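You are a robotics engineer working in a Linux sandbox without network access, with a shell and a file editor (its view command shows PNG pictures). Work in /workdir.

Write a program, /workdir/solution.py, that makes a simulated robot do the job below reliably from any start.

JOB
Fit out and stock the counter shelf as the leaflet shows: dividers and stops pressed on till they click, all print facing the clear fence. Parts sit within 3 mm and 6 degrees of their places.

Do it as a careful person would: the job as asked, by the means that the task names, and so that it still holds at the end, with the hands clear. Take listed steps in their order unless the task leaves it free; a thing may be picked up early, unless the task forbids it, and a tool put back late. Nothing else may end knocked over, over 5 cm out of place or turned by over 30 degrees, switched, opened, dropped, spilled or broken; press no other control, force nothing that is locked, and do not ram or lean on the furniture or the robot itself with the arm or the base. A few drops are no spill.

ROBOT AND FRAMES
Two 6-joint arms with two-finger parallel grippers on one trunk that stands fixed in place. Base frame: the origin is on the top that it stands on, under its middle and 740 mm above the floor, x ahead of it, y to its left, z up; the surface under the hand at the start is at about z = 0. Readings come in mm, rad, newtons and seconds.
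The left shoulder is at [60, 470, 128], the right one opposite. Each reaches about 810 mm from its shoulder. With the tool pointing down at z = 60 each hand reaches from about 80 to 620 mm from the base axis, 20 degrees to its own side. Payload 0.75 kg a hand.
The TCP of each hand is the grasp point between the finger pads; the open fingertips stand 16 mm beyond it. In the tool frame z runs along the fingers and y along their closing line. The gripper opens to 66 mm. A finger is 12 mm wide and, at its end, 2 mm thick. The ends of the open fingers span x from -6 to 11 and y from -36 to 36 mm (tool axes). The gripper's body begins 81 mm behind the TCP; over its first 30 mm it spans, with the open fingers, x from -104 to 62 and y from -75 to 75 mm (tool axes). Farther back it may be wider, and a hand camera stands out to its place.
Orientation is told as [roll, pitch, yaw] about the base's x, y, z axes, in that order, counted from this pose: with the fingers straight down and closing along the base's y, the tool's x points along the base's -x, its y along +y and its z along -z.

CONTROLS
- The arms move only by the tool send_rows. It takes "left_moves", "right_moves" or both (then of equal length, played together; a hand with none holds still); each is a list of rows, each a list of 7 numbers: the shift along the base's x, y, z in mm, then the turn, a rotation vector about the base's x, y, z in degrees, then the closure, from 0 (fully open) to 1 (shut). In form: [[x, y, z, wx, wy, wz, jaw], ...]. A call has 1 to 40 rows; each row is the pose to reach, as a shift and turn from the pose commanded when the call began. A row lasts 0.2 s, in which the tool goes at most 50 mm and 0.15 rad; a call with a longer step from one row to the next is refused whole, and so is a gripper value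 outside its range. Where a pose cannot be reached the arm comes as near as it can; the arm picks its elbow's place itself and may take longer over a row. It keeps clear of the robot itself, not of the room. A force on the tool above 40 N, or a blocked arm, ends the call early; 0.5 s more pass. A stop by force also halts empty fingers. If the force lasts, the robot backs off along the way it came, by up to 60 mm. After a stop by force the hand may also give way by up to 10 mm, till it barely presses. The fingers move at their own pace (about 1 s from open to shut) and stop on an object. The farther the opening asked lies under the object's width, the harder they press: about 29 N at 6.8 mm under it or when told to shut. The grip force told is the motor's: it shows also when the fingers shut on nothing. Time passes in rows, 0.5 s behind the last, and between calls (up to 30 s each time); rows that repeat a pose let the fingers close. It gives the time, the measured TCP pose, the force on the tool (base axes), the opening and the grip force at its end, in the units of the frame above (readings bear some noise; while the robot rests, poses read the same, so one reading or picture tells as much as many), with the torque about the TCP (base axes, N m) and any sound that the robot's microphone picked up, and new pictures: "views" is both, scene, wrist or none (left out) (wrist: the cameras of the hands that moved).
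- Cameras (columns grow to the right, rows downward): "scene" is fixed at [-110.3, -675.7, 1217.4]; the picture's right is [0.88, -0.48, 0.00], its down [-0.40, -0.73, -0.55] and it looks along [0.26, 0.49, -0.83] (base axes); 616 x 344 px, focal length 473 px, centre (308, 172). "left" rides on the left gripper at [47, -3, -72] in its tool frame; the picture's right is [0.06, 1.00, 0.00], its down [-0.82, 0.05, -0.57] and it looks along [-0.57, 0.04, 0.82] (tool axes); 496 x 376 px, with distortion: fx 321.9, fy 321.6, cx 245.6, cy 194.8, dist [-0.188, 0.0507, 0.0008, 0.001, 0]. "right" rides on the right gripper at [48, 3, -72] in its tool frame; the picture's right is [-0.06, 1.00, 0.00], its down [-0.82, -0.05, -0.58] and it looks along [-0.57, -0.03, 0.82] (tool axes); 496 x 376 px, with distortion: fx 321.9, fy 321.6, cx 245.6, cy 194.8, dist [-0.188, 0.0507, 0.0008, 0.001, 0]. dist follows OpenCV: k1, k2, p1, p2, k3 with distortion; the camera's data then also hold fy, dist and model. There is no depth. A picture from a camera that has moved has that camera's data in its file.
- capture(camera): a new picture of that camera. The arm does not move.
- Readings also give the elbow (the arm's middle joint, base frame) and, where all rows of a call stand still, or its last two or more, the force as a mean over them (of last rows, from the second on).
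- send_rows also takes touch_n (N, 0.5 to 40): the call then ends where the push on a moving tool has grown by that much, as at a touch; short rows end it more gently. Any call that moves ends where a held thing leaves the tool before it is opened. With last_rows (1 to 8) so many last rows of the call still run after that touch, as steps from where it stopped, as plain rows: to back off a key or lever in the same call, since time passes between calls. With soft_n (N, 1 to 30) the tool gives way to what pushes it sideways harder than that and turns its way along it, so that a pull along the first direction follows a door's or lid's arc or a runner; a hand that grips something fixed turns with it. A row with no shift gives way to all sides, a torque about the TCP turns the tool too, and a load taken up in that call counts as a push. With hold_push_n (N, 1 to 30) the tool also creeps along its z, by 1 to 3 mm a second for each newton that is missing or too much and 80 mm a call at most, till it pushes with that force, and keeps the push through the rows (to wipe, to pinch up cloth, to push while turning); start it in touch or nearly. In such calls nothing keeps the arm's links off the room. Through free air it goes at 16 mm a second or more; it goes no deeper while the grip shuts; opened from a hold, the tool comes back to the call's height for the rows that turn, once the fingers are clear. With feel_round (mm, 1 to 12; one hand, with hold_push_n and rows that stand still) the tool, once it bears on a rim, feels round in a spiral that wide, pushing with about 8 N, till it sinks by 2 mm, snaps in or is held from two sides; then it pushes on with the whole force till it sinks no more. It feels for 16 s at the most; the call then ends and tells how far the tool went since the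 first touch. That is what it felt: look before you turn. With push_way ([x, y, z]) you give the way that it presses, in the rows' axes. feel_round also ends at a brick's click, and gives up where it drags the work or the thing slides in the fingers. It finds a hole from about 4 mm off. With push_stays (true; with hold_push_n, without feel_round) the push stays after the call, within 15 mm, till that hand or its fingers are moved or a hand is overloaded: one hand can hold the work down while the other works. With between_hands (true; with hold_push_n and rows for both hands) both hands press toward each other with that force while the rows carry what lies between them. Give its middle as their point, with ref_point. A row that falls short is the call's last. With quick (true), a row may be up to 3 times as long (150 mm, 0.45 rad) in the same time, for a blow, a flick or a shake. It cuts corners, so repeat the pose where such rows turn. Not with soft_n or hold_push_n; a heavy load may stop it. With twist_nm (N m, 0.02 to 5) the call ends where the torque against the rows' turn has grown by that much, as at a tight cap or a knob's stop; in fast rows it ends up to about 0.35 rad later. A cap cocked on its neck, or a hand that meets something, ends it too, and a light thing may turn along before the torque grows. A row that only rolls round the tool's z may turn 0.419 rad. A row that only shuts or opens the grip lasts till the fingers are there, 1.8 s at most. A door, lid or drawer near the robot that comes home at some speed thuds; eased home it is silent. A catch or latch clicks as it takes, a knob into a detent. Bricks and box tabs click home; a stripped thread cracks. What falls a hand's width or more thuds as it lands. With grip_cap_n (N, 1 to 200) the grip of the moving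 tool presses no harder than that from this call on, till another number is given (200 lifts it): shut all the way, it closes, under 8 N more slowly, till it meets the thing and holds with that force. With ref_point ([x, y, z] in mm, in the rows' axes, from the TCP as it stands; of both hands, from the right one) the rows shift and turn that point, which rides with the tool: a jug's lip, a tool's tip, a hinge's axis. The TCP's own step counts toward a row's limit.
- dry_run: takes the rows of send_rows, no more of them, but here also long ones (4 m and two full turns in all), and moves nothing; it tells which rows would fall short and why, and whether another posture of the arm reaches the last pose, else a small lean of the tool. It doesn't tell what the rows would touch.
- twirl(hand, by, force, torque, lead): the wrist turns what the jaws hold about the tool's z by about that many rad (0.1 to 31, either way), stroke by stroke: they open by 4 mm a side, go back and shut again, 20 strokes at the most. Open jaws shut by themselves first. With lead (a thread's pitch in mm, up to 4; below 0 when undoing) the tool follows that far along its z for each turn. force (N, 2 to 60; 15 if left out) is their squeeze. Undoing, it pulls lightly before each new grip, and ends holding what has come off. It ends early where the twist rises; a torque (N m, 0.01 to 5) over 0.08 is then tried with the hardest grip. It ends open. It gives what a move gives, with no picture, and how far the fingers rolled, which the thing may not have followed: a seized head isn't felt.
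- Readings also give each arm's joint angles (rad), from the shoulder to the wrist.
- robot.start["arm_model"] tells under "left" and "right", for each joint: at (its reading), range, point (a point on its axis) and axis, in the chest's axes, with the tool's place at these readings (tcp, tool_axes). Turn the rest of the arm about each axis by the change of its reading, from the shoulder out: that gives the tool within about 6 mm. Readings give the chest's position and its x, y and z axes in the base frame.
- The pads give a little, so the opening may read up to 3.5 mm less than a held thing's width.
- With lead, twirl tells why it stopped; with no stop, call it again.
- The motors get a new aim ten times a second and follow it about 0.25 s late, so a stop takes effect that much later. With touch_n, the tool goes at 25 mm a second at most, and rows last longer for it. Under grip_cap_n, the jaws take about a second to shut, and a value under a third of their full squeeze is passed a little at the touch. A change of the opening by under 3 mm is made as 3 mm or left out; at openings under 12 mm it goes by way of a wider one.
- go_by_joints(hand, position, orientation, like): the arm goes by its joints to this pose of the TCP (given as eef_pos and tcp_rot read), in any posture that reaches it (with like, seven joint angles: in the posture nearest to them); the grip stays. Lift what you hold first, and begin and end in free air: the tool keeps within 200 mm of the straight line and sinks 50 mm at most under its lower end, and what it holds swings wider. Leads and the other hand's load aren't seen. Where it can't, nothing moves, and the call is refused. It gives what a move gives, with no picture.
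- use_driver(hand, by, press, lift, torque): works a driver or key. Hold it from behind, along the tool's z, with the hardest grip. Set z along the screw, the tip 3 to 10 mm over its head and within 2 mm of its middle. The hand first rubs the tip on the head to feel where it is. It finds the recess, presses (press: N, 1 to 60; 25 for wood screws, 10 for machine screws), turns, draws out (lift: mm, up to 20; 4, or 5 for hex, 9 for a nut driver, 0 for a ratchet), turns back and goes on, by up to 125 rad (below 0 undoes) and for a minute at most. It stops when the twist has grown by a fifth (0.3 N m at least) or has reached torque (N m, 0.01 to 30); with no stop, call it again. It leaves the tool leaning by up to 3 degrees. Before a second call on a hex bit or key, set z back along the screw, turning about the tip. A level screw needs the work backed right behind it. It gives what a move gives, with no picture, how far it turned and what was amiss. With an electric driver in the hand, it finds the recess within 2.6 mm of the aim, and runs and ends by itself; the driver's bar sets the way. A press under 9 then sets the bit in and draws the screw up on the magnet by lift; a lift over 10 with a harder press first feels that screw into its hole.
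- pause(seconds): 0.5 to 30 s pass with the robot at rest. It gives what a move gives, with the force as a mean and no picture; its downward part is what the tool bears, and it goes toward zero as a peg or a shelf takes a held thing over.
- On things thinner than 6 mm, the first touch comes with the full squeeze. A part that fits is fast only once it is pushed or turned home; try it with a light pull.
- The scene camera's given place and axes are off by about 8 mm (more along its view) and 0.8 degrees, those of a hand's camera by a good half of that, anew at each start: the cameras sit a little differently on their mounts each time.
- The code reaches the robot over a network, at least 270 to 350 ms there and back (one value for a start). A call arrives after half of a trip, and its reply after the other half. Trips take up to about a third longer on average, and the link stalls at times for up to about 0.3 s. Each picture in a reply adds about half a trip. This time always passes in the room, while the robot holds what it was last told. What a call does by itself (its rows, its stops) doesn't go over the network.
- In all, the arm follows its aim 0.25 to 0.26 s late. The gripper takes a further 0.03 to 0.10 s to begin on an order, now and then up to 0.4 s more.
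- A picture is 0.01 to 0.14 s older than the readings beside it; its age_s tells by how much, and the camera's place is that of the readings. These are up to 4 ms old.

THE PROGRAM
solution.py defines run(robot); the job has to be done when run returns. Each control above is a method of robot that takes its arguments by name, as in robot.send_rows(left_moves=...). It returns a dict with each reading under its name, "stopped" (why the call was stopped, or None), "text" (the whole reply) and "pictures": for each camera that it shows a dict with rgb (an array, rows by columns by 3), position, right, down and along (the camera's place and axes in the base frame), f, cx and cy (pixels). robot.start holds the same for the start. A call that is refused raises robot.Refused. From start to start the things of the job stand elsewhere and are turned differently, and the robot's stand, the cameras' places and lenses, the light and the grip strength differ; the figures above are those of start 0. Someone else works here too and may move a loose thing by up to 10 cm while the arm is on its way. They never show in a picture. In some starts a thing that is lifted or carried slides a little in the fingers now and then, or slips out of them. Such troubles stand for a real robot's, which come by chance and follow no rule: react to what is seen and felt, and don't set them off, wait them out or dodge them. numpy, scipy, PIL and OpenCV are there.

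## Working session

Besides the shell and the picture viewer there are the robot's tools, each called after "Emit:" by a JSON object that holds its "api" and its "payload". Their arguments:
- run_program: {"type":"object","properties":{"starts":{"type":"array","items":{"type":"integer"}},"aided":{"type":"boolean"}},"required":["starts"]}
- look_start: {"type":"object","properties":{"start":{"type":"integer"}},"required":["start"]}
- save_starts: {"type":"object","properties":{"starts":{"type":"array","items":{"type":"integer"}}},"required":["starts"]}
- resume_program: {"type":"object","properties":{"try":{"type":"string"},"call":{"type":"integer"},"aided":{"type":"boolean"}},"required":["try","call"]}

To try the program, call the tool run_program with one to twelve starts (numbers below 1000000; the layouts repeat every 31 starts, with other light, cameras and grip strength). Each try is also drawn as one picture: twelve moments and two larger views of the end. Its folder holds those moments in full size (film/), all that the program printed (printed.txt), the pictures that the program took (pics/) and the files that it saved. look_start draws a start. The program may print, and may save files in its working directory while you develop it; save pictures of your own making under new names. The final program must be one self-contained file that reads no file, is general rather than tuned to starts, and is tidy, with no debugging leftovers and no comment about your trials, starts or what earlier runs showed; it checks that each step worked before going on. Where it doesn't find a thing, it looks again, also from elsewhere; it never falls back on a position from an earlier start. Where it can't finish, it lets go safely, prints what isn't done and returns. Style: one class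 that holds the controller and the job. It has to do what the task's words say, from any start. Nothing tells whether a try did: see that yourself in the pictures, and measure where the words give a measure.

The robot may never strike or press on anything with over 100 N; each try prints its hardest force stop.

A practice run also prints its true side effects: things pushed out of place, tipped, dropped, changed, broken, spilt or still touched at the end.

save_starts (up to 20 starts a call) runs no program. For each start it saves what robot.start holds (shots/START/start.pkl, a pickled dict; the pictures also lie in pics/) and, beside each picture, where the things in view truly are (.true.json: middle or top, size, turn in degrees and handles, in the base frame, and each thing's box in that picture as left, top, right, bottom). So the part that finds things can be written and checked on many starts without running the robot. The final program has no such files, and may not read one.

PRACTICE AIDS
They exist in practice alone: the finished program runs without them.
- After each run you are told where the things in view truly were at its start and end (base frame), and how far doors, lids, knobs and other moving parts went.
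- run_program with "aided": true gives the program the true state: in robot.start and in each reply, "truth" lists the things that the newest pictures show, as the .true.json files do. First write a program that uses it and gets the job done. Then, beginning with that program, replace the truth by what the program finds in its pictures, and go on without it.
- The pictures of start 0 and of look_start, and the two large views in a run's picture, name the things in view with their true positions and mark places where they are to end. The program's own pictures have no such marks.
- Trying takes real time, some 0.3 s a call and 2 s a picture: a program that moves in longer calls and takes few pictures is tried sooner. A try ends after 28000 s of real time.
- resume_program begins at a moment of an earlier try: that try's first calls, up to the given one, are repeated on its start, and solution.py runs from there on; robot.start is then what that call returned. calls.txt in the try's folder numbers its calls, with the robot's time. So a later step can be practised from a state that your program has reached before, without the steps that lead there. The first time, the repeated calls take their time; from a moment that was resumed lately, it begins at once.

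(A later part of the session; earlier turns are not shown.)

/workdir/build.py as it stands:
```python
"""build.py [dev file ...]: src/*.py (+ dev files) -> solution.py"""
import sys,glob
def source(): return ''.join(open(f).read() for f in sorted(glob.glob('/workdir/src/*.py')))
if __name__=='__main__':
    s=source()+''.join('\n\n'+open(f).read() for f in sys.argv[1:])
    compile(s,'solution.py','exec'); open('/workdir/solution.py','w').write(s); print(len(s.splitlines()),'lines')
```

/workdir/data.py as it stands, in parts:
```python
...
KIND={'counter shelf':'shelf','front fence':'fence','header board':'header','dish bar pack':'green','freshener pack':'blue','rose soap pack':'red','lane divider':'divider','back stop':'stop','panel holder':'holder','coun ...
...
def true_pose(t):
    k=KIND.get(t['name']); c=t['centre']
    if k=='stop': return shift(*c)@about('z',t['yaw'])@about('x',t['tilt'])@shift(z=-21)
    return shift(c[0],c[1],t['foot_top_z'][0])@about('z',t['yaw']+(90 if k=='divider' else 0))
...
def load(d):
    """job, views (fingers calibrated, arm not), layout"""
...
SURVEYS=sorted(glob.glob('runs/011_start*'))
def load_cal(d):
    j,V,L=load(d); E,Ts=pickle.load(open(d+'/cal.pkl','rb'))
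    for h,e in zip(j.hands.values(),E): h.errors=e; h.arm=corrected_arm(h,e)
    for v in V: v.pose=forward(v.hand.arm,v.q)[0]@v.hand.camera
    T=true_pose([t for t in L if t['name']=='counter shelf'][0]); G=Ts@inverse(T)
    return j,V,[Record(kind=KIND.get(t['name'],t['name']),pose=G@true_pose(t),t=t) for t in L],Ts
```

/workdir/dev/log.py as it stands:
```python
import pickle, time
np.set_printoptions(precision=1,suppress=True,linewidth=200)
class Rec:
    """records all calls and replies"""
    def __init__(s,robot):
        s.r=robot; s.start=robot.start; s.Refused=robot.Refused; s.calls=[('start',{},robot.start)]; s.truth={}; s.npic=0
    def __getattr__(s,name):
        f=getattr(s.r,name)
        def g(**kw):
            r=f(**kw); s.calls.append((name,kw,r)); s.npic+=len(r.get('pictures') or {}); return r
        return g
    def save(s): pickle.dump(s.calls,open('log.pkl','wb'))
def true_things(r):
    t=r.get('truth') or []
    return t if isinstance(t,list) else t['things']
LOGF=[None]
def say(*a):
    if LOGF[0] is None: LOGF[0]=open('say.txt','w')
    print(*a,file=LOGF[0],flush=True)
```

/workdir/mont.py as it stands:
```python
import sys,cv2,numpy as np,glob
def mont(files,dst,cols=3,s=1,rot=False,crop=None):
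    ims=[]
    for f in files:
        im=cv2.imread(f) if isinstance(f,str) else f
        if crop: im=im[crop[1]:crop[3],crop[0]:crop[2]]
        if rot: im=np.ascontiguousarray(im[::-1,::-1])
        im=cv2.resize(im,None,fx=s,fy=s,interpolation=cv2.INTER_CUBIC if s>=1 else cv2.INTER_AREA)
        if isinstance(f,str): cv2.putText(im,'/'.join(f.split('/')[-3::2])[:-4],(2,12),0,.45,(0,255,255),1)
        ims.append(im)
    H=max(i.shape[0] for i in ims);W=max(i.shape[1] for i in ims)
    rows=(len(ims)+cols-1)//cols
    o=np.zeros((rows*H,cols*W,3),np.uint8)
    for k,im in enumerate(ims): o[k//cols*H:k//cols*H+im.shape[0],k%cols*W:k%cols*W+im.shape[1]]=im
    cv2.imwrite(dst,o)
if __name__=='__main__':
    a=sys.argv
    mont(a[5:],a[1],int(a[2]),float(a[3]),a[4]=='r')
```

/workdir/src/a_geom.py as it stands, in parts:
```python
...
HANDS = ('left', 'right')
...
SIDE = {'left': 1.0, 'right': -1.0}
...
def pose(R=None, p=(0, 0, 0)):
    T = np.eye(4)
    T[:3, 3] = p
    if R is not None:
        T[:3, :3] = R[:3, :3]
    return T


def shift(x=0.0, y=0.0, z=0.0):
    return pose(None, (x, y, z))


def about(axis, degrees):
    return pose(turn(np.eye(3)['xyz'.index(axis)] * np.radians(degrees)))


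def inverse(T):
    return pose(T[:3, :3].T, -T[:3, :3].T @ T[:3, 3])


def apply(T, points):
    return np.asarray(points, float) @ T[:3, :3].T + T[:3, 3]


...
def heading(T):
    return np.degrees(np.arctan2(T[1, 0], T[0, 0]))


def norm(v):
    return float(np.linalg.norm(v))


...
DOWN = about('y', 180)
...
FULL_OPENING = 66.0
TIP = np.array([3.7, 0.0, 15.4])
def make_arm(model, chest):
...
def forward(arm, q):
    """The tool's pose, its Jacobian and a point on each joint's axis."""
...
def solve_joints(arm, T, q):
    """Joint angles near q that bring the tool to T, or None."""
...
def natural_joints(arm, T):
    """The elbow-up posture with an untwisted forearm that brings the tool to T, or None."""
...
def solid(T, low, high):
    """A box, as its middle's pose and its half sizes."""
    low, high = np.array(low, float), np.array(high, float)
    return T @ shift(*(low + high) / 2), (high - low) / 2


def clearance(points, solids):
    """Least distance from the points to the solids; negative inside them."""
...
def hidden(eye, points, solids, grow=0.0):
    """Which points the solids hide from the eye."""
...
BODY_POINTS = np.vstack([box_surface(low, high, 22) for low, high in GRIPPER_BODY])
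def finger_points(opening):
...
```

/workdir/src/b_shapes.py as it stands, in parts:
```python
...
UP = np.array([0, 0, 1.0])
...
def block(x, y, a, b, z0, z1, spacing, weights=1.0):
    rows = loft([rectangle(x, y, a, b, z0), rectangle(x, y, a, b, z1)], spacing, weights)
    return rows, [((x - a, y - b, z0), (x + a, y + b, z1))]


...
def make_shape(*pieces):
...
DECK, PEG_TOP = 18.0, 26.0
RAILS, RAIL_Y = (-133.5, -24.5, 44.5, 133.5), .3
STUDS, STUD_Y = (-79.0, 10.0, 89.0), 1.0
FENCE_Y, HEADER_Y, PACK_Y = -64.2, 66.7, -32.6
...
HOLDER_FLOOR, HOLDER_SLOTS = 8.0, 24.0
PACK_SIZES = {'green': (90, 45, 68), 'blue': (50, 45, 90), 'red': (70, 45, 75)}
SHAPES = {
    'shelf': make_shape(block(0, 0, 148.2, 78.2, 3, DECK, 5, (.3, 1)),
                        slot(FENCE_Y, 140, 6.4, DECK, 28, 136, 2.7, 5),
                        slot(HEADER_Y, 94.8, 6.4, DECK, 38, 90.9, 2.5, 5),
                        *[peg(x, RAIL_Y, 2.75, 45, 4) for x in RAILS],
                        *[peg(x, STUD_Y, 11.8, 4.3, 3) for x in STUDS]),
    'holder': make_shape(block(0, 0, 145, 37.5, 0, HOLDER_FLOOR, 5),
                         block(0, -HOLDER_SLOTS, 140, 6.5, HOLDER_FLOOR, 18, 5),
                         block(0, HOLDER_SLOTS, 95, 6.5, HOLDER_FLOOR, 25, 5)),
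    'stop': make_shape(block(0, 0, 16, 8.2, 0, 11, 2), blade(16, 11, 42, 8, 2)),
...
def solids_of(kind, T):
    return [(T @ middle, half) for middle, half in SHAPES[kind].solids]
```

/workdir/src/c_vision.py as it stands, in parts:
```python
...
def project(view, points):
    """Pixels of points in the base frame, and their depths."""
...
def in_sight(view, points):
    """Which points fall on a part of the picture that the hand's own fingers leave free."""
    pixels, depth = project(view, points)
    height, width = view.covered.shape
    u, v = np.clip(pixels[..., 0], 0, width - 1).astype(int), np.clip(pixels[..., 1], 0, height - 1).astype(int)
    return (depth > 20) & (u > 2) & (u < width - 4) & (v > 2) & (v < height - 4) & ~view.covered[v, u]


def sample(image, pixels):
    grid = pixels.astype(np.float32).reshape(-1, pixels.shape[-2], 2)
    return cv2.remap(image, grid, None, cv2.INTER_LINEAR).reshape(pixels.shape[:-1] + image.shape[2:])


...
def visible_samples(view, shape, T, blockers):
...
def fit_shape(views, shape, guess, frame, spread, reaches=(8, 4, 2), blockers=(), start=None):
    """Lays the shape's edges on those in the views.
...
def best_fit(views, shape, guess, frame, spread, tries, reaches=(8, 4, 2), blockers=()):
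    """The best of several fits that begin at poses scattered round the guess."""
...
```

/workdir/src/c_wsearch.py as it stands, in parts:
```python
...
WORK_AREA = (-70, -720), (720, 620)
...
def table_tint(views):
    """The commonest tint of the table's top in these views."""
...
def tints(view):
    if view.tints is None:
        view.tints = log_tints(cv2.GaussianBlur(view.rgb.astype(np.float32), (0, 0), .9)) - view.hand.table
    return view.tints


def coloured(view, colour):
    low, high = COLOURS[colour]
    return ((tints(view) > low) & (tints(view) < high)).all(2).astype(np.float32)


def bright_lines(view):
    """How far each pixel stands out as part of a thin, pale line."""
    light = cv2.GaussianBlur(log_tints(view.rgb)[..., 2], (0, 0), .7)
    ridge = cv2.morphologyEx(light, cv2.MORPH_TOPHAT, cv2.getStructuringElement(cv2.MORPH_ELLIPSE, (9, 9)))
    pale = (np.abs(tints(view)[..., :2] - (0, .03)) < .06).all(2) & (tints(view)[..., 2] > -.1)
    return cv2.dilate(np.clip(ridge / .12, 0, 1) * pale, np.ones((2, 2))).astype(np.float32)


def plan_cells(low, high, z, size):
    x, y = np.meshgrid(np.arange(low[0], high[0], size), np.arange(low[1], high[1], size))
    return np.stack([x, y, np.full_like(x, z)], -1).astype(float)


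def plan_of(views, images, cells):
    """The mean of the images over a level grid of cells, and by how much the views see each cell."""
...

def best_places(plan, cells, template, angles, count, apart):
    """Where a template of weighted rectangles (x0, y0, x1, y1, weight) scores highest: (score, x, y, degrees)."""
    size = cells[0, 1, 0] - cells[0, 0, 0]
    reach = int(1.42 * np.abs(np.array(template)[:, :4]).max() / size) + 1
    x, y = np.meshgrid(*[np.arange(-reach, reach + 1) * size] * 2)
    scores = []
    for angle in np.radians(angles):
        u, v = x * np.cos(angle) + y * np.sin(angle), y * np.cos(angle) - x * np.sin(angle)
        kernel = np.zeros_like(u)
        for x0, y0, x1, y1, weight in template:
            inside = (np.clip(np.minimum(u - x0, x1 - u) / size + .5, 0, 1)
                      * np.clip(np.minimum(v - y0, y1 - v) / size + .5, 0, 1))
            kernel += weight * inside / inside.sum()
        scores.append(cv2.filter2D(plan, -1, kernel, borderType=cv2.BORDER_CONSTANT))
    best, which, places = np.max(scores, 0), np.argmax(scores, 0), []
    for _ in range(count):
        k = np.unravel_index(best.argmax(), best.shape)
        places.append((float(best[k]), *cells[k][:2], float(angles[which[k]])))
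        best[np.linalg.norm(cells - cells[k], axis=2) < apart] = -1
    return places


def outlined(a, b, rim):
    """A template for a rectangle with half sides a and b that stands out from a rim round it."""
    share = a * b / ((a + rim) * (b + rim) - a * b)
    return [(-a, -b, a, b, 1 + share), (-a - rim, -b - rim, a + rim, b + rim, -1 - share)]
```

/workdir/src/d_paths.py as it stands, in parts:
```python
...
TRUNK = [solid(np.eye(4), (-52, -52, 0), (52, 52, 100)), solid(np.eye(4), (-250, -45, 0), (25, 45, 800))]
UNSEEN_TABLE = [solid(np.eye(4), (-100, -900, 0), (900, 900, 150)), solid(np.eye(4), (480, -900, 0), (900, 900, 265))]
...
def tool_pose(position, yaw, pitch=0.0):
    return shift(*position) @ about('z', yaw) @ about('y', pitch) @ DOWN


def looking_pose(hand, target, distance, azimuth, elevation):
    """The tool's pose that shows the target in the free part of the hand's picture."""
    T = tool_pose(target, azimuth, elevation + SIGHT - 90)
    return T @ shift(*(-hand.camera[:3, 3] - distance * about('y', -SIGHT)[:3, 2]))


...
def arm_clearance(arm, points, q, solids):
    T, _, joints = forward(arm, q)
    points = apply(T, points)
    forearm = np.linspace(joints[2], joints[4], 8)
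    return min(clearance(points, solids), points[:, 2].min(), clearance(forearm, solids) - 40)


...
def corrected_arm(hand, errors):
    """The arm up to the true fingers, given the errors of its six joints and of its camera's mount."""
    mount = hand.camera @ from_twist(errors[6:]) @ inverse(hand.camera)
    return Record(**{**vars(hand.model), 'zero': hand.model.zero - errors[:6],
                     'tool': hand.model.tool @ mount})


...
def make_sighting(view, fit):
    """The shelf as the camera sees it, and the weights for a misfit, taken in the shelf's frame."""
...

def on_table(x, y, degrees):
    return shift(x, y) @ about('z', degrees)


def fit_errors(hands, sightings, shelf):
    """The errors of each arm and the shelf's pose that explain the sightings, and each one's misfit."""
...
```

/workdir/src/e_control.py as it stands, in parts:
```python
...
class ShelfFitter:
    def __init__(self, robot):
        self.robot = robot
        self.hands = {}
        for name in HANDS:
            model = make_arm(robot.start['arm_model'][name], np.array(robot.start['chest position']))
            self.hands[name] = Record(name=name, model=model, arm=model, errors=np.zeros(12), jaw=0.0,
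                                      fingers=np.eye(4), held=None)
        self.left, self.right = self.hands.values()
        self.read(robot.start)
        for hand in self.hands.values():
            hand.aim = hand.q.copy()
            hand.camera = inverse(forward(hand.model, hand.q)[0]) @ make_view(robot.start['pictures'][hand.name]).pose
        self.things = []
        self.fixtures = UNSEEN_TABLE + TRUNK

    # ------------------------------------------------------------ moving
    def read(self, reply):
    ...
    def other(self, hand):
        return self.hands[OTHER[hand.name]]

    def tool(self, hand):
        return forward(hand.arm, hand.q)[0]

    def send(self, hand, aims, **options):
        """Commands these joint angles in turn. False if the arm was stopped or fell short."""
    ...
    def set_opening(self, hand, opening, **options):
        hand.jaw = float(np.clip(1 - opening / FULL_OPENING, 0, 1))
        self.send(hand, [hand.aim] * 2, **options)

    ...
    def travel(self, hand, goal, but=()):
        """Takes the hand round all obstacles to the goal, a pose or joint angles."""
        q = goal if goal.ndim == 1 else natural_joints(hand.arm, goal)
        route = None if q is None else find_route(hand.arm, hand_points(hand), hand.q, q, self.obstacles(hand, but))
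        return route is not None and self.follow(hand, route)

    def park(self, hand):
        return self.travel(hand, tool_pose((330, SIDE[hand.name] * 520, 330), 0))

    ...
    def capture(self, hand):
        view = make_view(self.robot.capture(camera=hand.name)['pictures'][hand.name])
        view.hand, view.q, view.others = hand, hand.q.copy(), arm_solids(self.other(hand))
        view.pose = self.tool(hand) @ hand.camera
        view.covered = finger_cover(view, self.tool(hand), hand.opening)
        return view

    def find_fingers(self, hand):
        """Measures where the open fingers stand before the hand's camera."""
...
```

```bash
cd /workdir; python3 - <<'EOF'
s=open('/workdir/src/b_shapes.py').read()
s=s.replace("""make_shape(block(0, 0, 145, 37.5, 0, HOLDER_FLOOR, 5),
                         block(0, -HOLDER_SLOTS, 140, 6.5, HOLDER_FLOOR, 18, 5),
                         block(0, HOLDER_SLOTS, 95, 6.5, HOLDER_FLOOR, 25, 5)),""","""make_shape(block(0, 0, 144.8, 37.3, 0, HOLDER_FLOOR, 5, (.4, 1)),
                         block(0, -HOLDER_SLOTS, 140.5, 7, HOLDER_FLOOR, 24.4, 5),
                         block(0, HOLDER_SLOTS, 95.5, 7, HOLDER_FLOOR, 24.4, 5)),""")
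open('/workdir/src/b_shapes.py','w').write(s)
EOF
cat >> src/c_wsearch.py <<'EOF'


def lying(kind):
    """The pose of a stop or divider that lies on its side, centred over the origin."""
    top, foot = SHAPES[kind].high[2], SHAPES[kind].high[1]
    tilt = np.arctan((foot - 1.5) / (top - 11))
    T = about('x', 90 + np.degrees(tilt)) @ shift(z=-top / 2)
    return shift(z=-apply(T, [(0, -1.5, top)])[0, 2]) @ T


def search_plan(colour, height, cell, template, step, apart, least, poses):
    return Record(colour=colour, height=height, cell=cell, template=template, angles=np.arange(0, 180, step),
                  apart=apart, least=least, poses=poses)


EITHER_WAY = [np.eye(4), about('z', 180)]
SEARCHES = {
    'shelf': search_plan('shelf', DECK, 6, outlined(148, 78, 25), 5, 150, .3, EITHER_WAY),
    'holder': search_plan('holder', 12, 4, outlined(145, 37, 15), 3, 100, .25, EITHER_WAY),
    'divider': search_plan(None, 55, 2, [(-46, -1.5, 46, 1.5, 1.5), (-62, -7, 62, 7, -1.5)], 2, 18, .15, [np.eye(4)]),
    'stop': search_plan('stop', 8, 3, outlined(17, 20, 8), 15, 35, .3,
                        [about('z', degrees) @ lying('stop') for degrees in range(0, 360, 30)]),
    **{kind: search_plan(kind, c, 3, outlined(a / 2, b / 2, 10), 6, 50, .25,
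                         [about('z', degrees) for degrees in (0, 90, 45, -45)])
       for kind, (a, b, c) in PACK_SIZES.items()},
}
RESTING = (8, 8, 1.5, .01, .01, .15)


def likely_places(kind, views, area, count):
    """Poses on the table where the views' colours suggest a thing of this kind."""
    spec = SEARCHES[kind]
    cells = plan_cells(*area, spec.height, spec.cell)
    plan, seen = plan_of(views, [coloured(v, spec.colour) if spec.colour else bright_lines(v) for v in views], cells)
    places = best_places(plan * (seen > .03), cells, spec.template, spec.angles, count, spec.apart)
    return [(score, on_table(*place)) for score, *place in places if score > spec.least]


def best_views(views, kind, T, blockers, count):
    """The views that show the most of a thing at this pose, from nearest by."""
    worth = [len(visible_samples(view, SHAPES[kind], T, blockers + view.others)) / norm(view.pose[:3, 3] - T[:3, 3])
             for view in views]
    return [views[k] for k in np.argsort(worth)[::-1][:count] if worth[k] > .3 * max(worth)]


def search(kind, views, area, count, blockers):
    """Fits of the things of this kind in the area, the best first."""
    fits = []
    for likeness, place in likely_places(kind, views, area, count):
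        poses = [place @ T for T in SEARCHES[kind].poses]
        near = best_views(views, kind, poses[0], blockers, 4)
        fit = max((fit_shape(near, SHAPES[kind], T, place, RESTING, (7, 4, 2), blockers) for T in poses),
                  key=lambda fit: fit.score)
        fit.likeness = likeness
        if all(norm(fit.pose[:3, 3] - other.pose[:3, 3]) > 15 for other in fits):
            fits.append(fit)
    return sorted(fits, key=lambda fit: -fit.score * fit.likeness)


def face_tints(views, T, low, high, blockers):
    """Tints on a patch of a thing's front (at -y) or back, from the views that face it."""
    points = apply(T, np.random.default_rng(0).uniform(low, high, (60, 3)))
    normal, found = T[:3, 1] * np.sign(low[1]), [np.zeros((0, 3))]
    for view in views:
        way = view.pose[:3, 3] - points.mean(0)
        if normal @ way > .2 * norm(way) and norm(way) < 650:
            free = in_sight(view, points) & ~hidden(view.pose[:3, 3], points, blockers + view.others, 2.0)
            found.append(sample(tints(view), project(view, points)[0])[free])
    return np.vstack(found)


def print_evidence(views, kind, T, blockers):
    """Above zero if the print lies on the front at this pose, below if on the back; near zero if unseen."""
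    a, b, top = SHAPES[kind].high
    evidence = 0.0
    for side in (-1, 1):
        low, high = (top - 42, top - 14) if kind == 'header' else (12, top - 12)
        found = face_tints(views, T, (11 - a, side * b, low), (a - 11, side * b, high), blockers)
        if len(found) > 15:
            printed = (np.abs(found[:, :2] - (0, .02)).max(1) > .12).mean()
            evidence += -side * (printed - .5) * min(len(found), 120) / 60
    return evidence


def find_leaflets(views):
    """Solids for the leaflets, which lean back from the edge where the table's colour ends."""
    cells = plan_cells((330, -700), (720, 900), 0, 5)
    paper, table = [plan_of(views, [coloured(v, colour) for v in views], cells)[0] for colour in ('paper', 'table')]
    template = [(-210, 5, 210, 60, 1.3), (-210, -35, 210, -5, -.7), (-240, 0, -212, 30, -.1), (212, 0, 240, 30, -.1)]
    places = best_places(paper * (1 - table) - .5 * table, cells, template, np.arange(-120, -59, 2), 2, 380)
    print([np.round(p,2) for p in places])
    return [solid(on_table(*place) @ about('x', -28), (-218, -3, 0), (218, 90, 303))
            for score, *place in places if score > .45]
EOF
python3 - <<'EOF'
s=open('/workdir/src/d_paths.py').read()
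t='''def on_table(x, y, degrees):
    return shift(x, y) @ about('z', degrees)


'''
s=s.replace(t,''); open('/workdir/src/d_paths.py','w').write(s)
s=open('/workdir/src/a_geom.py').read()
s=s.replace("def inverse(T):",t+"def inverse(T):"); open('/workdir/src/a_geom.py','w').write(s)
EOF
cat > t16.py <<'EOF'
exec(open('data.py').read())
print(lying('stop')@shift(z=21),lying('divider')@shift(z=27.5)) if 0 else 0
for d in SURVEYS[int(sys.argv[1])::2]:
    j,V,TH,Ts=load_cal(d); t0=time.time()
    for h in j.hands.values(): h.table=table_tint([v for v in V if v.hand is h])
    print(d,[(t.pose@shift(0,-96))[:2,3] for t in TH if t.kind=='leaflet'],end=' ')
    bl=find_leaflets(V)+solids_of('shelf',Ts)+TRUNK
    for kind,n in (('holder',2),('green',2),('blue',2),('red',2),('stop',5),('divider',9)):
        o=[]
        for f in search(kind,V,WORK_AREA,n,bl):
            c=lambda T:apply(T,[(0,0,20)])[0]
            t=min([t for t in TH if t.kind==kind],key=lambda t:norm(c(t.pose)-c(f.pose))); e=norm(c(t.pose)-c(f.pose)); a=(heading(f.pose)-heading(t.pose)+180)%360-180
            if kind in PACK_SIZES and e<20:
                ev=print_evidence(V,kind,f.pose,bl); ex=f' ev{ev*np.cos(np.radians(a)):.2f}'
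            else: ex=''
            if kind!='stop' and kind!='holder': a=(a+90)%180-90
            o.append(f'{f.likeness:.2f}/{f.score:.2f} '+(f'e{e:.1f} a{a:.0f}{ex}' if e<20 else 'FALSE'))
        print('   ',kind,' | '.join(o))
    print(time.time()-t0)
EOF
python3 t16.py 0 > o0.txt & python3 t16.py 1 > o1.txt; wait; cat o0.txt o1.txt
```

```text
runs/011_start31 [array([501.5,  54.5]), array([509.2, 706.5])] [array([  1.2, 505. ,  55. , -90. ]), array([  0.8, 515. , 710. , -90. ])]
    holder 0.52/0.60 e2.8 a-1 | 0.41/0.25 FALSE
    green 0.71/0.59 e2.6 a-1 ev1.05
    blue 0.69/0.63 e4.1 a-0 ev0.58
    red 0.57/0.43 e4.1 a-0 ev-0.15
    stop 0.76/0.57 e2.3 a0 | 0.74/0.48 e2.7 a4 | 0.70/0.45 e4.3 a2
    divider 0.60/0.55 e2.6 a0 | 0.64/0.44 e2.7 a-0 | 0.59/0.46 e3.0 a0 | 0.46/0.41 FALSE | 0.51/0.34 e16.9 a0
8.515375137329102
runs/011_start33 [array([508.5, 513.4]), array([ 500.9, -156.6])] [array([  1.1, 510. , 525. , -90. ]), array([   1.1,  500. , -150. ,  -90. ])]
    holder 0.48/0.43 e2.6 a-1 | 0.38/0.20 FALSE
    green 0.85/0.60 e2.0 a-0 ev0.67
    blue 0.74/0.62 e1.6 a1 ev1.32
    red 0.78/0.70 e3.2 a-0 ev0.69 | 0.33/0.23 FALSE
    stop 0.76/0.61 e2.1 a1 | 0.73/0.58 e3.3 a-0 | 0.72/0.43 e0.7 a-1
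    divider 0.61/0.68 e9.1 a-0 | 0.58/0.70 e1.5 a0 | 0.65/0.60 e4.0 a0 | 0.50/0.50 e1.5 a-1 | 0.50/0.35 FALSE
8.066740989685059
runs/011_start35 [array([516.1, 118.6])] [array([  1.2, 515. , 120. , -90. ]), array([  0.8, 510. , 760. , -90. ])]
    holder 0.48/0.60 e5.3 a0 | 0.30/0.20 FALSE
    green 0.78/0.69 e2.4 a-0 ev1.50 | 0.28/0.27 FALSE
    blue 0.68/0.74 e1.3 a-0 ev1.19
    red 0.65/0.64 e3.2 a-0 ev1.24
    stop 0.71/0.61 e2.7 a-1 | 0.73/0.56 e4.2 a0 | 0.59/0.60 e3.7 a0
    divider 0.68/0.69 e1.9 a-0 | 0.63/0.73 e2.2 a0 | 0.62/0.73 e2.2 a0 | 0.66/0.57 e1.9 a-0 | 0.53/0.42 e17.6 a-0 | 0.54/0.41 FALSE
8.746313571929932
runs/011_start37 [array([574.7, 190. ])] [array([  1.3, 575. , 190. , -90. ]), array([  0.9, 555. , 765. , -90. ])]
    holder 0.41/0.34 e4.5 a2 | 0.28/0.12 FALSE
    green 0.70/0.74 e3.4 a-0 ev0.50 | 0.44/0.19 FALSE
    blue 0.57/0.67 e2.9 a-1 ev0.70
    red 0.60/0.77 e3.6 a-0 ev1.00
    stop 0.71/0.62 e2.9 a-0 | 0.70/0.60 e1.7 a1 | 0.73/0.58 e1.7 a-0
    divider 0.66/0.70 e2.4 a-0 | 0.66/0.69 e2.3 a0 | 0.60/0.71 e2.3 a-0 | 0.63/0.62 e2.7 a-1 | 0.52/0.50 e17.6 a0 | 0.51/0.46 e16.0 a-1
8.261869430541992
runs/011_start39 [array([512.4,  13.1]), array([499.7, 668.3])] [array([  1.2, 515. ,  15. , -90. ]), array([  1.1, 500. , 680. , -88. ])]
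    holder 0.51/0.60 e4.0 a-0 | 0.39/0.21 FALSE
    green 0.72/0.72 e2.5 a-0 ev1.00 | 0.26/0.23 FALSE
    blue 0.65/0.75 e2.1 a1 ev1.00
    red 0.76/0.58 e1.9 a0 ev0.50 | 0.40/0.26 FALSE
    stop 0.75/0.68 e3.8 a0 | 0.73/0.67 e2.0 a-0 | 0.76/0.51 e4.5 a-0
    divider 0.70/0.58 e4.9 a0 | 0.63/0.56 e1.8 a0 | 0.47/0.69 e5.6 a0 | 0.57/0.55 e4.9 a-1 | 0.48/0.39 FALSE
9.56835675239563
runs/011_start32 [array([566.8, 139.6])] [array([  1., 575., 145., -92.]), array([  0.5, 550. , 770. , -86. ])]
    holder 0.45/0.58 e0.8 a0 | 0.33/0.16 FALSE
    green 0.72/0.81 e1.8 a0 ev1.77 | 0.31/0.21 FALSE
    blue 0.75/0.71 e1.5 a0 ev1.24
    red 0.52/0.69 e1.9 a-1 ev0.85
    stop 0.71/0.66 e2.6 a-0 | 0.73/0.56 e1.4 a-1 | 0.57/0.59 e5.1 a-1
    divider 0.62/0.76 e2.0 a-1 | 0.58/0.68 e2.2 a-1 | 0.53/0.61 e2.7 a-0 | 0.58/0.51 e1.0 a0 | 0.47/0.52 e17.7 a0
9.0104398727417
runs/011_start34 [array([550.8, 137.6])] [array([  1.2, 555. , 140. , -88. ]), array([  0.8, 555. , 765. , -88. ])]
    holder 0.48/0.66 e3.4 a-0 | 0.34/0.17 FALSE
    green 0.73/0.69 e2.5 a-0 ev1.00 | 0.41/0.23 FALSE
    blue 0.61/0.65 e2.4 a0 ev1.37 | 0.28/0.21 FALSE
    red 0.72/0.76 e1.7 a1 ev0.93 | 0.35/0.24 FALSE
    stop 0.73/0.67 e2.7 a0 | 0.75/0.63 e3.1 a-1 | 0.71/0.63 e2.9 a-1
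    divider 0.64/0.70 e1.5 a-0 | 0.55/0.64 e2.7 a-0 | 0.50/0.69 e3.3 a0 | 0.55/0.59 e1.6 a-0 | 0.55/0.52 FALSE | 0.52/0.49 e17.9 a-0 | 0.47/0.38 FALSE
9.073602437973022
runs/011_start36 [array([ 549.4, -131.5]), array([549.9, 562.9])] [array([  1.1, 550. , 575. , -90. ]), array([   1.,  550., -130.,  -88.])]
    holder 0.52/0.37 e3.3 a2 | 0.40/0.20 FALSE
    green 0.78/0.76 e2.3 a0 ev1.16 | 0.35/0.11 FALSE
    blue 0.72/0.64 e1.9 a1 ev1.35
    red 0.69/0.68 e1.8 a0 ev0.87
    stop 0.76/0.57 e3.2 a-1 | 0.73/0.54 e3.0 a-0 | 0.74/0.42 e2.6 a-1
    divider 0.70/0.65 e3.0 a-0 | 0.71/0.63 e2.4 a-0 | 0.64/0.57 e0.5 a-1 | 0.70/0.52 e1.5 a-0 | 0.58/0.36 e16.1 a-0
7.848766088485718
runs/011_start38 [array([564. , -36.3]), array([552.7, 662.6])] [array([  1.3, 570. , -35. , -88. ]), array([  1., 555., 675., -90.])]
    holder 0.45/0.49 e5.2 a-180 | 0.38/0.20 FALSE
    green 0.71/0.71 e1.9 a1 ev1.00 | 0.40/0.19 FALSE
    blue 0.63/0.80 e1.1 a-0 ev0.65
    red 0.72/0.74 e2.5 a0 ev1.00 | 0.33/0.20 FALSE
    stop 0.72/0.72 e2.9 a0 | 0.64/0.59 e2.1 a1 | 0.71/0.51 e2.9 a1
    divider 0.70/0.70 e1.4 a0 | 0.67/0.72 e2.0 a0 | 0.71/0.66 e0.3 a0 | 0.60/0.56 e2.4 a-0 | 0.53/0.48 FALSE | 0.52/0.43 FALSE
7.904313564300537
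runs/011_start40 [array([509.8, 152.1]), array([508.8, 708.1])] [array([  1.2, 510. , 155. , -90. ]), array([  0.9, 515. , 705. , -90. ])]
    holder 0.56/0.67 e2.4 a-0 | 0.36/0.26 FALSE
    green 0.73/0.66 e2.0 a-0 ev0.25 | 0.51/0.22 FALSE
    blue 0.52/0.68 e2.1 a0 ev0.70
    red 0.59/0.57 e2.3 a-1 ev0.83 | 0.26/0.20 FALSE
    stop 0.77/0.67 e0.8 a-0 | 0.70/0.66 e2.7 a2 | 0.63/0.61 e3.2 a3
    divider 0.59/0.59 e1.8 a0 | 0.61/0.54 e1.0 a0 | 0.49/0.67 e1.4 a-0 | 0.47/0.63 e3.4 a-0 | 0.47/0.38 e19.6 a0 | 0.50/0.29 FALSE | 0.48/0.09 FALSE
9.167522430419922
```

```bash
cd /workdir; python3 - <<'EOF'
s=open('/workdir/src/c_wsearch.py').read()
s=s.replace('''def best_places(plan, cells, template, angles, count, apart):
    """Where a template of weighted rectangles (x0, y0, x1, y1, weight) scores highest: (score, x, y, degrees)."""''','''def best_places(plan, cells, template, angles, count):
    """The poses, with their scores, at which a template of rectangles (x0, y0, x1, y1, weight) fits best."""''')
s=s.replace('''        places.append((float(best[k]), *cells[k][:2], float(angles[which[k]])))
        best[np.linalg.norm(cells - cells[k], axis=2) < apart] = -1
''','''        places.append((float(best[k]), on_table(*cells[k][:2], angles[which[k]])))
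        best[(np.abs(apply(inverse(places[-1][1]), cells)[..., :2]) < apart).all(2)] = -1
''')
s=s.replace('''    scores = []
    for angle in np.radians(angles):''','''    scores, apart = [], np.maximum(1.9 * np.array(template[0][2:4]), 14)
    for angle in np.radians(angles):''')
s=s.replace("step, apart, least, poses)","step, least, poses)").replace("apart=apart, least","least")
s=s.replace("5, 150, .3,","5, .3,").replace("3, 100, .25,","3, .25,").replace("2, 18, .15,","2, .2,").replace("15, 35, .3,","15, .3,").replace("6, 50, .25,","6, .25,")
s=s.replace('''    places = best_places(plan * (seen > .03), cells, spec.template, spec.angles, count, spec.apart)
    return [(score, on_table(*place)) for score, *place in places if score > spec.least]''','''    places = best_places(plan * (seen > .03), cells, spec.template, spec.angles, count)
    return [(score, place) for score, place in places if score > spec.least]''')
s=s.replace('''np.arange(-120, -59, 2), 2, 380)
    print([np.round(p,2) for p in places])
    return [solid(on_table(*place) @ about('x', -28), (-218, -3, 0), (218, 90, 303))
            for score, *place in places if score > .45]''','''np.arange(-120, -59, 2), 2)
    return [solid(place @ about('x', -28), (-218, -3, 0), (218, 90, 303)) for score, place in places if score > .45]''')
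s=s.replace("(-210, 5, 210, 60, 1.3)","(-210, 5, 210, 70, 1.3)")
open('/workdir/src/c_wsearch.py','w').write(s)
EOF
cat > src/d_plan.py <<'EOF'


# ---------------------------------------------------------------- grasps

# Where each part belongs, in the shelf's frame. A part without print may also stand the other way round.
PLACES = {
    'stop': [shift(x, STUD_Y, DECK) for x in STUDS],
    'divider': [shift(x, RAIL_Y, DECK) @ about('z', 90) for x in RAILS],
    'fence': [shift(0, FENCE_Y, DECK)],
    **{kind: [shift(x, PACK_Y, DECK)] for kind, x in zip(PACK_SIZES, STUDS)},
    'header': [shift(0, HEADER_Y, DECK)],
}
UNPRINTED = ('stop', 'divider', 'fence')

# For a part that stands: the fingertips' height on it, their places along it, the tool's greatest lean,
# the play on each side as they come down, and how far it must rise straight up from where it stood.
HOLDS = {
    'stop': Record(height=20, along=(0,), lean=30, play=9, rise=35),
    'divider': Record(height=32, along=(0, 15, -15, 30, -30), lean=30, play=9, rise=35),
    'fence': Record(height=21, along=(0, 15, -15, 55, -55, 80, -80), lean=25, play=9, rise=40),
    'header': Record(height=108, along=(0, 20, -20, 40, -40, 60, -60), lean=35, play=10, rise=40),
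    'green': Record(height=46, along=(0, 12, -12, 25, -25), lean=50, play=10.5, rise=45),
    'blue': Record(height=66, along=(0, 8, -8), lean=50, play=10.5, rise=45),
    'red': Record(height=52, along=(0, 10, -10, 18, -18), lean=50, play=10.5, rise=45),
}


def make_grasp(tips, lean, width, play, cost):
    """A grasp whose fingertips lie at the pose tips, in the part's frame, and close along its y."""
    return Record(pose=tips @ about('y', lean) @ DOWN @ shift(*-TIP), width=width, lean=lean,
                  opening=min(width + 2 * play, FULL_OPENING), cost=cost + (lean / 15) ** 2)


def standing_grasps(kind):
    hold, (a, b, _) = HOLDS[kind], SHAPES[kind].high
    leans = np.arange(-hold.lean, hold.lean + 1, 5)
    ways = [(0, 2 * b), (180, 2 * b)] if kind in PACK_SIZES else [(0, 3.5), (180, 3.5)]
    ways += [(90, 2 * a), (270, 2 * a)] if kind == 'blue' else []
    grasps = [make_grasp(about('z', yaw) @ shift(x, 0, hold.height), lean, width, hold.play, (3 * x / a) ** 2 + yaw % 180 / 90)
              for (yaw, width), x, lean in itertools.product(ways, hold.along, leans)]
    grasps = [grasp for grasp in grasps if clearance(apply(grasp.pose, BODY_POINTS), SHAPES[kind].solids) > 8]
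    return sorted(grasps, key=lambda grasp: grasp.cost)


def lying_grasps():
    """Grasps across the foot of a stop that lies on its side."""
    T = lying('stop')
    foot = apply(T, [(0, 0, 8)])[0]
    grasps = [make_grasp(inverse(T) @ shift(0, foot[1], 2.5 + 5.5 * np.sin(np.radians(abs(lean)))) @ about('z', yaw)
                         @ about('x', skew), lean, 32, 8, (skew / 5) ** 2)
              for yaw in (90, 270) for lean in range(-40, 41, 5) for skew in (0, 4, -4, 8, -8)]
    return sorted(grasps, key=lambda grasp: grasp.cost)


GRASPS = {kind: standing_grasps(kind) for kind in HOLDS}


def reaches(arm, T, rise, opening, solids, room=2.5):
    """Whether the tool can come straight down to this pose from that much higher."""
    q = natural_joints(arm, T)
    if q is None or np.min([q - arm.limits[:, 0], arm.limits[:, 1] - q] - SPARE_TRAVEL) < 0:
        return False
    high = solve_joints(arm, shift(z=rise) @ T, q)
    if high is None:
        return False
    fingers, body = apply(T, finger_points(opening)), apply(T, BODY_POINTS)
    return all(clearance(fingers + UP * z, solids) > room and clearance(body + UP * z, solids) > 2 * room
               for z in (0, rise / 2, rise)) and body[:, 2].min() > 20 and arm_clearance(arm, BODY_POINTS, q, solids) > 0


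SPARE_TRAVEL = np.array([.005, .05, .03, .05, .04, .1])
EOF
cat > t17.py <<'EOF'
exec(open('data.py').read())
import json
S=pickle.load(open('shots/0/start.pkl','rb')); arms={h:make_arm(S['arm_model'][h],np.array([0,0,128.])) for h in HANDS}
BASES=[solid(shift(60,s*470),(-75,-75,0),(75,75,12)) for s in (1,-1)]+[solid(shift(60,s*470),(-50,-50,0),(50,50,165)) for s in (1,-1)]
def lay(n):
    T={}
    for f in glob.glob(f'shots/{n}/pics/*.true.json'):
        for t in json.load(open(f))['things']: T[(t['name'],tuple(t['centre']))]=t
    return [Record(kind=KIND[t['name']],pose=true_pose(t)) for t in T.values() if t['name'] in KIND]
LG=lying_grasps()
for n in range(int(sys.argv[1]),31,2):
    TH=lay(n); sh=[t for t in TH if t.kind=='shelf'][0]; o=[]
    def sol(but): return [s for t in TH if t.kind in SHAPES and t is not but for s in solids_of(t.kind,t.pose)]+[solid(t.pose@shift(0,-96)@about('x',-28),(-218,-3,0),(218,90,303)) for t in TH if t.kind=='leaflet']+TRUNK+BASES
    def ok(h,T,g,k,so,release=False): return reaches(arms[h],T@g.pose,HOLDS[k].rise,g.width+8 if release else g.opening,so)
    def first(h,Ts,G,k,so,release=False):
        for g in G:
            if any(ok(h,T,g,k,so,release) for T in Ts): return g
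    f=lambda g:'--' if g is None else f'{g.cost:.0f}'
    for k in PLACES:
        src=[t for t in TH if t.kind==k]; part=[]
        G=GRASPS[k]
        if k in('stop','divider'):
            for t in src: part.append('/'.join(f(first(h,[t.pose],LG if k=='stop' else G,k,sol(t))) for h in HANDS))
            part.append('>')
            for t in src: TH.remove(t)
            for P in PLACES[k]: part.append('/'.join(f(first(h,[sh.pose@P],G,k,sol(None),True)) for h in HANDS))
            TH+=[Record(kind=k,pose=sh.pose@P) for P in PLACES[k]]
        elif src:
            t=src[0]; so=sol(t); goals=[sh.pose@PLACES[k][0]@E for E in (EITHER_WAY if k in UNPRINTED else EITHER_WAY[:1])]
            g=next((g for g in G if ok('right',t.pose,g,k,so) and any(ok('right',T,g,k,so,True) for T in goals)),None)
            part.append(f(g))
            if g is None or g.cost>3: part.append('('+'/'.join(f(first(h,[t.pose],G,k,so)) for h in HANDS)+'>'+'/'.join(f(first(h,goals,G,k,so,True)) for h in HANDS)+')')
            t.pose=goals[0]
        o.append(k[:2]+' '+' '.join(part))
    print(n,' | '.join(o),flush=True)
EOF
time (python3 t17.py 0 > o0.txt & python3 t17.py 1 > o1.txt; wait); cat o0.txt o1.txt | sort -n
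```

```text
0 st 1/2 0/3 0/-- > 0/0 0/0 2/0 | di 0/-- 0/-- 0/-- 0/-- > 0/1 0/0 --/0 --/0 | fe -- (--/-->0/0) | gr 0 | bl 0 | re 0 | he 0
1 st 0/-- 0/-- 0/-- > 0/0 0/0 0/0 | di 0/-- 0/-- 0/-- 0/-- > --/0 0/0 0/0 0/-- | fe -- (--/-->0/0) | gr 3 (--/3>1/0) | bl 0 | re 3 | he 0
2 st 0/0 --/0 --/0 > --/0 --/0 --/2 | di 0/0 0/0 0/0 0/-- > --/0 --/0 --/0 --/7 | fe -- (--/-->--/0) | gr 0 | bl 0 | re 0 | he 0
3 st 0/-- 0/6 2/0 > 0/0 0/0 0/0 | di 0/-- 0/-- 0/-- 0/-- > --/0 0/0 0/0 0/-- | fe -- (--/-->0/0) | gr 0 | bl 0 | re 0 | he 5 (--/0>--/1)
4 st 0/-- 0/-- 0/-- > 0/0 0/0 0/0 | di 0/-- 0/-- 0/-- 0/-- > 0/-- 0/0 0/0 --/0 | fe -- (--/-->0/0) | gr 0 | bl 0 | re 0 | he 0
5 st 0/-- 3/0 0/-- > --/0 --/0 --/0 | di 0/0 0/0 0/-- 0/-- > 2/0 --/0 --/0 --/0 | fe -- (--/-->2/0) | gr 0 | bl 0 | re 0 | he 0
6 st 0/-- 0/-- 0/2 > 0/0 0/0 0/0 | di 0/-- 0/-- 0/-- 0/-- > 0/-- 0/0 0/0 --/0 | fe -- (--/-->0/0) | gr 0 | bl 0 | re 0 | he 0
7 st 0/-- 0/-- 3/0 > 0/0 2/0 --/0 | di 0/-- 0/-- 0/-- 0/-- > 0/0 2/0 --/0 --/0 | fe -- (--/-->0/0) | gr 0 | bl 0 | re 0 | he 0
8 st 1/-- 2/0 0/-- > 0/0 0/0 --/0 | di 0/-- 0/-- 0/-- 0/-- > 0/0 0/0 --/0 --/0 | fe -- (--/-->1/0) | gr -- (--/-->0/0) | bl 0 | re 0 | he 0
9 st 1/0 0/-- 0/-- > 0/0 0/0 2/0 | di 0/-- 0/-- 0/-- 0/-- > 0/1 0/0 --/0 --/0 | fe -- (--/-->0/0) | gr 0 | bl 1 | re  | he 0
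10 st 0/-- 0/-- 0/-- > --/0 --/0 --/0 | di 0/0 0/-- 0/-- 0/-- > --/0 --/0 0/0 0/0 | fe -- (--/-->0/0) | gr 0 | bl 0 | re 0 | he 0
11 st 0/-- 0/-- 0/-- > 0/0 0/0 0/0 | di 1/-- 0/-- 0/-- 0/-- > --/0 0/0 0/0 0/-- | fe -- (--/-->0/0) | gr 2 | bl 5 (0/5>0/0) | re 1 | he 0
12 st --/-- 0/-- 0/-- > --/0 --/0 2/4 | di 0/-- 0/-- 0/-- 0/-- > --/0 0/0 0/0 0/-- | fe -- (--/-->0/0) | gr 0 | bl -- (0/3>0/0) | re 0 | he -- (--/0>--/9)
13 st 0/-- 0/-- 0/-- > 0/0 0/0 0/0 | di 0/-- 0/-- 0/-- 0/-- > 2/-- 0/0 0/0 2/0 | fe -- (--/-->0/0) | gr 0 | bl 0 | re 0 | he -- (--/0>0/--)
14 st 0/-- 0/-- 0/-- > 0/0 0/0 0/0 | di 0/-- 0/-- 0/-- 0/-- > --/1 0/0 0/0 0/7 | fe -- (--/-->0/0) | gr 0 | bl 5 (--/5>0/0) | re 0 | he -- (--/0>0/--)
15 st 5/-- 0/-- 0/-- > 0/0 0/0 0/3 | di 0/-- 0/-- 0/-- 0/-- > 0/0 0/0 0/0 0/5 | fe -- (--/-->0/0) | gr 0 | bl 0 | re 2 | he -- (--/0>0/--)
16 st 0/-- 1/-- 0/-- > 0/0 0/0 0/0 | di 0/-- 0/-- 0/-- 0/-- > 0/-- 0/0 0/0 --/0 | fe -- (--/-->0/0) | gr 0 | bl 0 | re 0 | he 0
17 st 0/-- 0/-- 0/-- > 0/0 0/0 4/0 | di 0/-- 0/-- 0/-- 0/-- > 0/0 0/0 --/0 --/0 | fe -- (--/-->0/0) | gr 0 | bl 2 | re 0 | he 0
18 st 0/-- 0/-- 0/-- > 0/0 0/0 0/0 | di 0/-- 0/-- 0/-- 0/-- > 0/-- 0/0 0/0 --/0 | fe -- (--/-->0/0) | gr 0 | bl 0 | re 0 | he 0
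19 st 0/-- 0/-- > 0/0 0/0 0/0 | di 0/-- 0/-- 0/-- 0/-- > 2/-- 0/0 0/0 2/0 | fe -- (--/-->0/0) | gr 0 | bl 0 | re 0 | he -- (--/0>0/--)
20 st 0/-- 0/1 > --/0 --/0 --/0 | di 0/-- 0/-- 0/-- 0/-- > --/-- 0/0 2/0 --/0 | fe -- (--/-->--/0) | gr 0 | bl 0 | re 0 | he 0
21 st 0/-- 0/-- 0/-- > 0/0 0/0 0/0 | di 0/-- 0/-- 0/-- 0/-- > 0/5 0/0 0/0 --/1 | fe -- (--/-->0/0) | gr 2 | bl 0 | re 0 | he 0
22 st 0/-- 2/0 2/2 > 0/0 0/0 4/0 | di 0/-- 0/-- 0/-- 0/-- > 0/0 0/0 --/0 --/0 | fe -- (--/-->--/3) | gr -- (--/0>0/0) | bl 0 | re 1 | he 0
23 st 0/4 0/-- 0/-- > 0/2 0/0 0/0 | di 0/-- 0/-- 0/-- 0/-- > 0/-- 0/-- 0/0 0/0 | fe -- (--/-->0/3) | gr 2 | bl -- (--/4>0/0) | re 0 | he 1
24 st --/0 0/-- 0/5 > 0/0 0/0 2/0 | di 0/-- 0/-- 0/-- 0/-- > 0/1 0/0 --/0 --/0 | fe -- (--/-->0/0) | gr -- (--/-->0/0) | bl 0 | re 0 | he 0
25 st 0/-- 1/0 0/-- > 0/0 2/0 --/0 | di 0/-- 0/-- 0/-- 0/-- > 0/0 2/0 --/0 --/0 | fe -- (--/-->0/0) | gr 2 | bl 0 | re 0 | he 0
26 st --/0 0/-- 0/-- > 0/0 0/0 1/0 | di 0/-- 0/-- 0/-- 0/-- > 0/-- 0/0 1/0 --/0 | fe -- (--/-->--/0) | gr 1 | bl 0 | re 0 | he 0
27 st 1/2 3/2 0/-- > 0/0 2/0 --/0 | di 0/-- 0/-- 0/-- 0/-- > 0/0 2/0 --/0 --/0 | fe -- (--/-->0/0) | gr 0 | bl 0 | re 0 | he 0
28 st 0/-- 0/-- 0/-- > 0/0 0/0 0/0 | di 0/1 0/-- 0/-- 0/-- > --/-- 0/0 0/0 2/0 | fe -- (--/-->--/0) | gr 0 | bl 4 (0/4>1/0) | re 0 | he 0
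29 st 0/-- 0/-- 0/-- > 0/0 0/0 0/0 | di 0/-- 0/-- 0/-- 0/-- > --/0 0/0 0/0 0/-- | fe -- (--/-->0/0) | gr -- (--/12>0/0) | bl 0 | re 1 | he 0
30 st 1/-- 0/-- 0/-- > 0/1 0/0 0/0 | di 0/-- 0/-- 0/-- 0/-- > 0/-- 0/0 0/0 --/2 | fe -- (--/-->0/--) | gr 3 (--/0>0/3) | bl 1 | re 4 (--/0>0/4) | he 0
real	0m20.852s
user	0m40.159s
sys	0m0.096s
```

```bash
cd /workdir; cat >> src/e_control.py <<'EOF'

    def look_from(self, hand, poses):
        """A view from the first of these tool poses that the hand gets to, or None."""
        for T in poses:
            if self.travel(hand, T):
                return self.capture(hand)
        return None

    def sweep(self, hand, stations):
        """Views of the table from stations given as radius and azimuth about the shoulder, and the hand's roll."""
        views, side = [], SIDE[hand.name]
        for radius, azimuth, roll in stations:
            place = apply(on_table(*hand.model.points[1][:2], -side * azimuth), (radius, 0, 305))
            views.append(self.look_from(hand, [tool_pose(place, -side * (azimuth + roll))]))
        self.park(hand)
        return [view for view in views if view]

    def bearing(self, hand, point):
        """The azimuth, in degrees, of a point as seen from the hand's shoulder."""
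        x, y, _ = point - hand.model.points[1]
        return np.degrees(np.arctan2(y, x))

    # ------------------------------------------------------------ taking stock

    def survey(self):
        """Calibrates the hands and finds all things. True if the shelf was found."""
        for hand in self.hands.values():
            self.park(hand)
        for hand in self.hands.values():
            for yaw in (0, -60, 60):
                if self.travel(hand, tool_pose((300, SIDE[hand.name] * 400, 320), yaw * SIDE[hand.name])):
                    if self.find_fingers(hand):
                        break
            views = self.sweep(hand, SURVEY)
            hand.table = table_tint(views)
            self.views += views
        if not self.calibrate():
            for hand in self.hands.values():
                self.views += self.sweep(hand, SECOND_SURVEY)
            if not self.calibrate():
                return False
        self.fixtures = self.body + find_leaflets(self.views)
        return True

    def calibrate(self):
        """Finds the shelf and, from how the cameras see it, the errors of both arms."""
        shape, trials = SHAPES['shelf'], []
        for _, place in likely_places('shelf', self.views, WORK_AREA, 1):
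            for view, way in itertools.product(best_views(self.views, 'shelf', place, [], 3), EITHER_WAY):
                trials.append((best_fit([view], shape, place @ way, view.pose, ROUGH_VIEW, 10, WIDE).score, place @ way))
        if not trials or max(score for score, _ in trials) < .55:
            return False
        shelf = max(trials, key=lambda trial: trial[0])[1]
        for hand in self.hands.values():
            middle = shelf[:3, 3] + UP * DECK
            for azimuth, elevation, distance in SHELF_VIEWS:
                azimuth = self.bearing(hand, middle) - SIDE[hand.name] * azimuth
                view = self.look_from(hand, [looking_pose(hand, middle, distance + more, azimuth, elevation - more / 8)
                                             for more in (0, 60, 130, 200)])
                self.views += [view] if view else []
            self.park(hand)
        sightings = {}
        for count, tries, spread in ((3, 12, ROUGH_VIEW), (6, 5, ROUGH_VIEW / 3), (14, 1, ROUGH_VIEW / 6)):
            for hand in self.hands.values():
                for view in best_views([v for v in self.views if v.hand is hand], 'shelf', shelf, [], count):
                    if id(view) not in sightings:
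                        fit = best_fit([view], shape, shelf, view.pose, spread, tries, WIDE[2 * (tries == 1):])
                        fit = fit_shape([view], shape, fit.pose, fit.pose, FREE, (3, 2))
                        if fit.score > .55 and fit.count > 300:
                            sightings[id(view)] = make_sighting(view, fit)
            if not sightings:
                return False
            errors, shelf, _ = fit_errors(list(self.hands.values()), list(sightings.values()), shelf)
            for hand, own in zip(self.hands.values(), errors):
                hand.errors, hand.arm = own, corrected_arm(hand, own)
            for view in self.views:
                view.pose = forward(view.hand.arm, view.q)[0] @ view.hand.camera
        self.shelf = make_thing('shelf', shelf)
        self.things = [self.shelf]
        return all(sum(s.hand is hand for s in sightings.values()) >= 3 for hand in self.hands.values())
EOF
cat >> src/d_plan.py <<'EOF'


# ---------------------------------------------------------------- where to look from

SURVEY = [(240, -30, 0), (450, -8, 0), (450, 22, 0), (240, 25, 0), (320, -15, -150), (330, 40, -70), (450, 48, 0),
          (460, 66, -70), (460, 72, 0), (430, 72, 85), (320, 50, 150), (240, 72, 35), (260, 62, 0)]
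SECOND_SURVEY = [(340, -40, 50), (440, 5, 60), (340, 10, 0), (440, 35, -50), (440, 40, 130), (340, 55, 20),
                 (450, 70, 150), (340, 72, -110), (220, 45, 100), (220, 0, -90)]
SHELF_VIEWS = [(0, 42, 400), (35, 55, 330), (70, 65, 300), (130, 75, 290), (0, 70, 290), (-30, 50, 330),
               (-70, 60, 320), (-130, 75, 290)]
ROUGH_VIEW = np.array([12, 12, 10, .045, .045, .05])
FREE = (50, 50, 50, .3, .3, .3)
WIDE = (24, 12, 6, 3, 2)


def make_thing(kind, T):
    return Record(kind=kind, pose=T, in_hand=None, place=None)
EOF
python3 - <<'EOF'
s=open('/workdir/src/e_control.py').read()
s=s.replace("""        self.things = []
        self.fixtures = UNSEEN_TABLE + TRUNK
""","""        self.things, self.views, self.shelf = [], [], None
        self.body = TRUNK + [solid(shift(*hand.model.points[1][:2]), (-a, -a, 0), (a, a, top))
                             for hand in self.hands.values() for a, top in ((72, 12), (48, 165))]
        self.fixtures = self.body + UNSEEN_TABLE
""")
open('/workdir/src/e_control.py','w').write(s)
EOF
cat > dev/grip.py <<'EOF'
def run(robot):
    rec=Rec(robot); j=ShelfFitter(rec); out=[]
    try:
        t=time.time(); say(j.survey(),time.time()-t,j.shelf.pose[:3,3],heading(j.shelf.pose))
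        j.fixtures=j.fixtures+UNSEEN_TABLE[:1]
        L,R=j.left,j.right
        for op in (66,14):
          j.set_opening(L,op); j.send(L,[L.aim]*4)
          for yaw in (0,-45,-90,-135,-180,90):
            say(j.travel(L,tool_pose((330,110,230),yaw)))
            if op==66 and yaw==0: say(j.travel(R,looking_pose(R,(330,110,315),290,88,5)))
            v=j.capture(R); v.hand=None; out.append((v,j.tool(L),op))
        for yaw in (0,-90):
            say(j.travel(L,tool_pose((330,120,300),-90,-85)@about('z',yaw)))
            v=j.capture(R); v.hand=None; out.append((v,j.tool(L),op))
    finally: rec.save(); pickle.dump(out,open('grip.pkl','wb'))
EOF
python3 build.py dev/log.py dev/grip.py
```

```text
1143 lines
```

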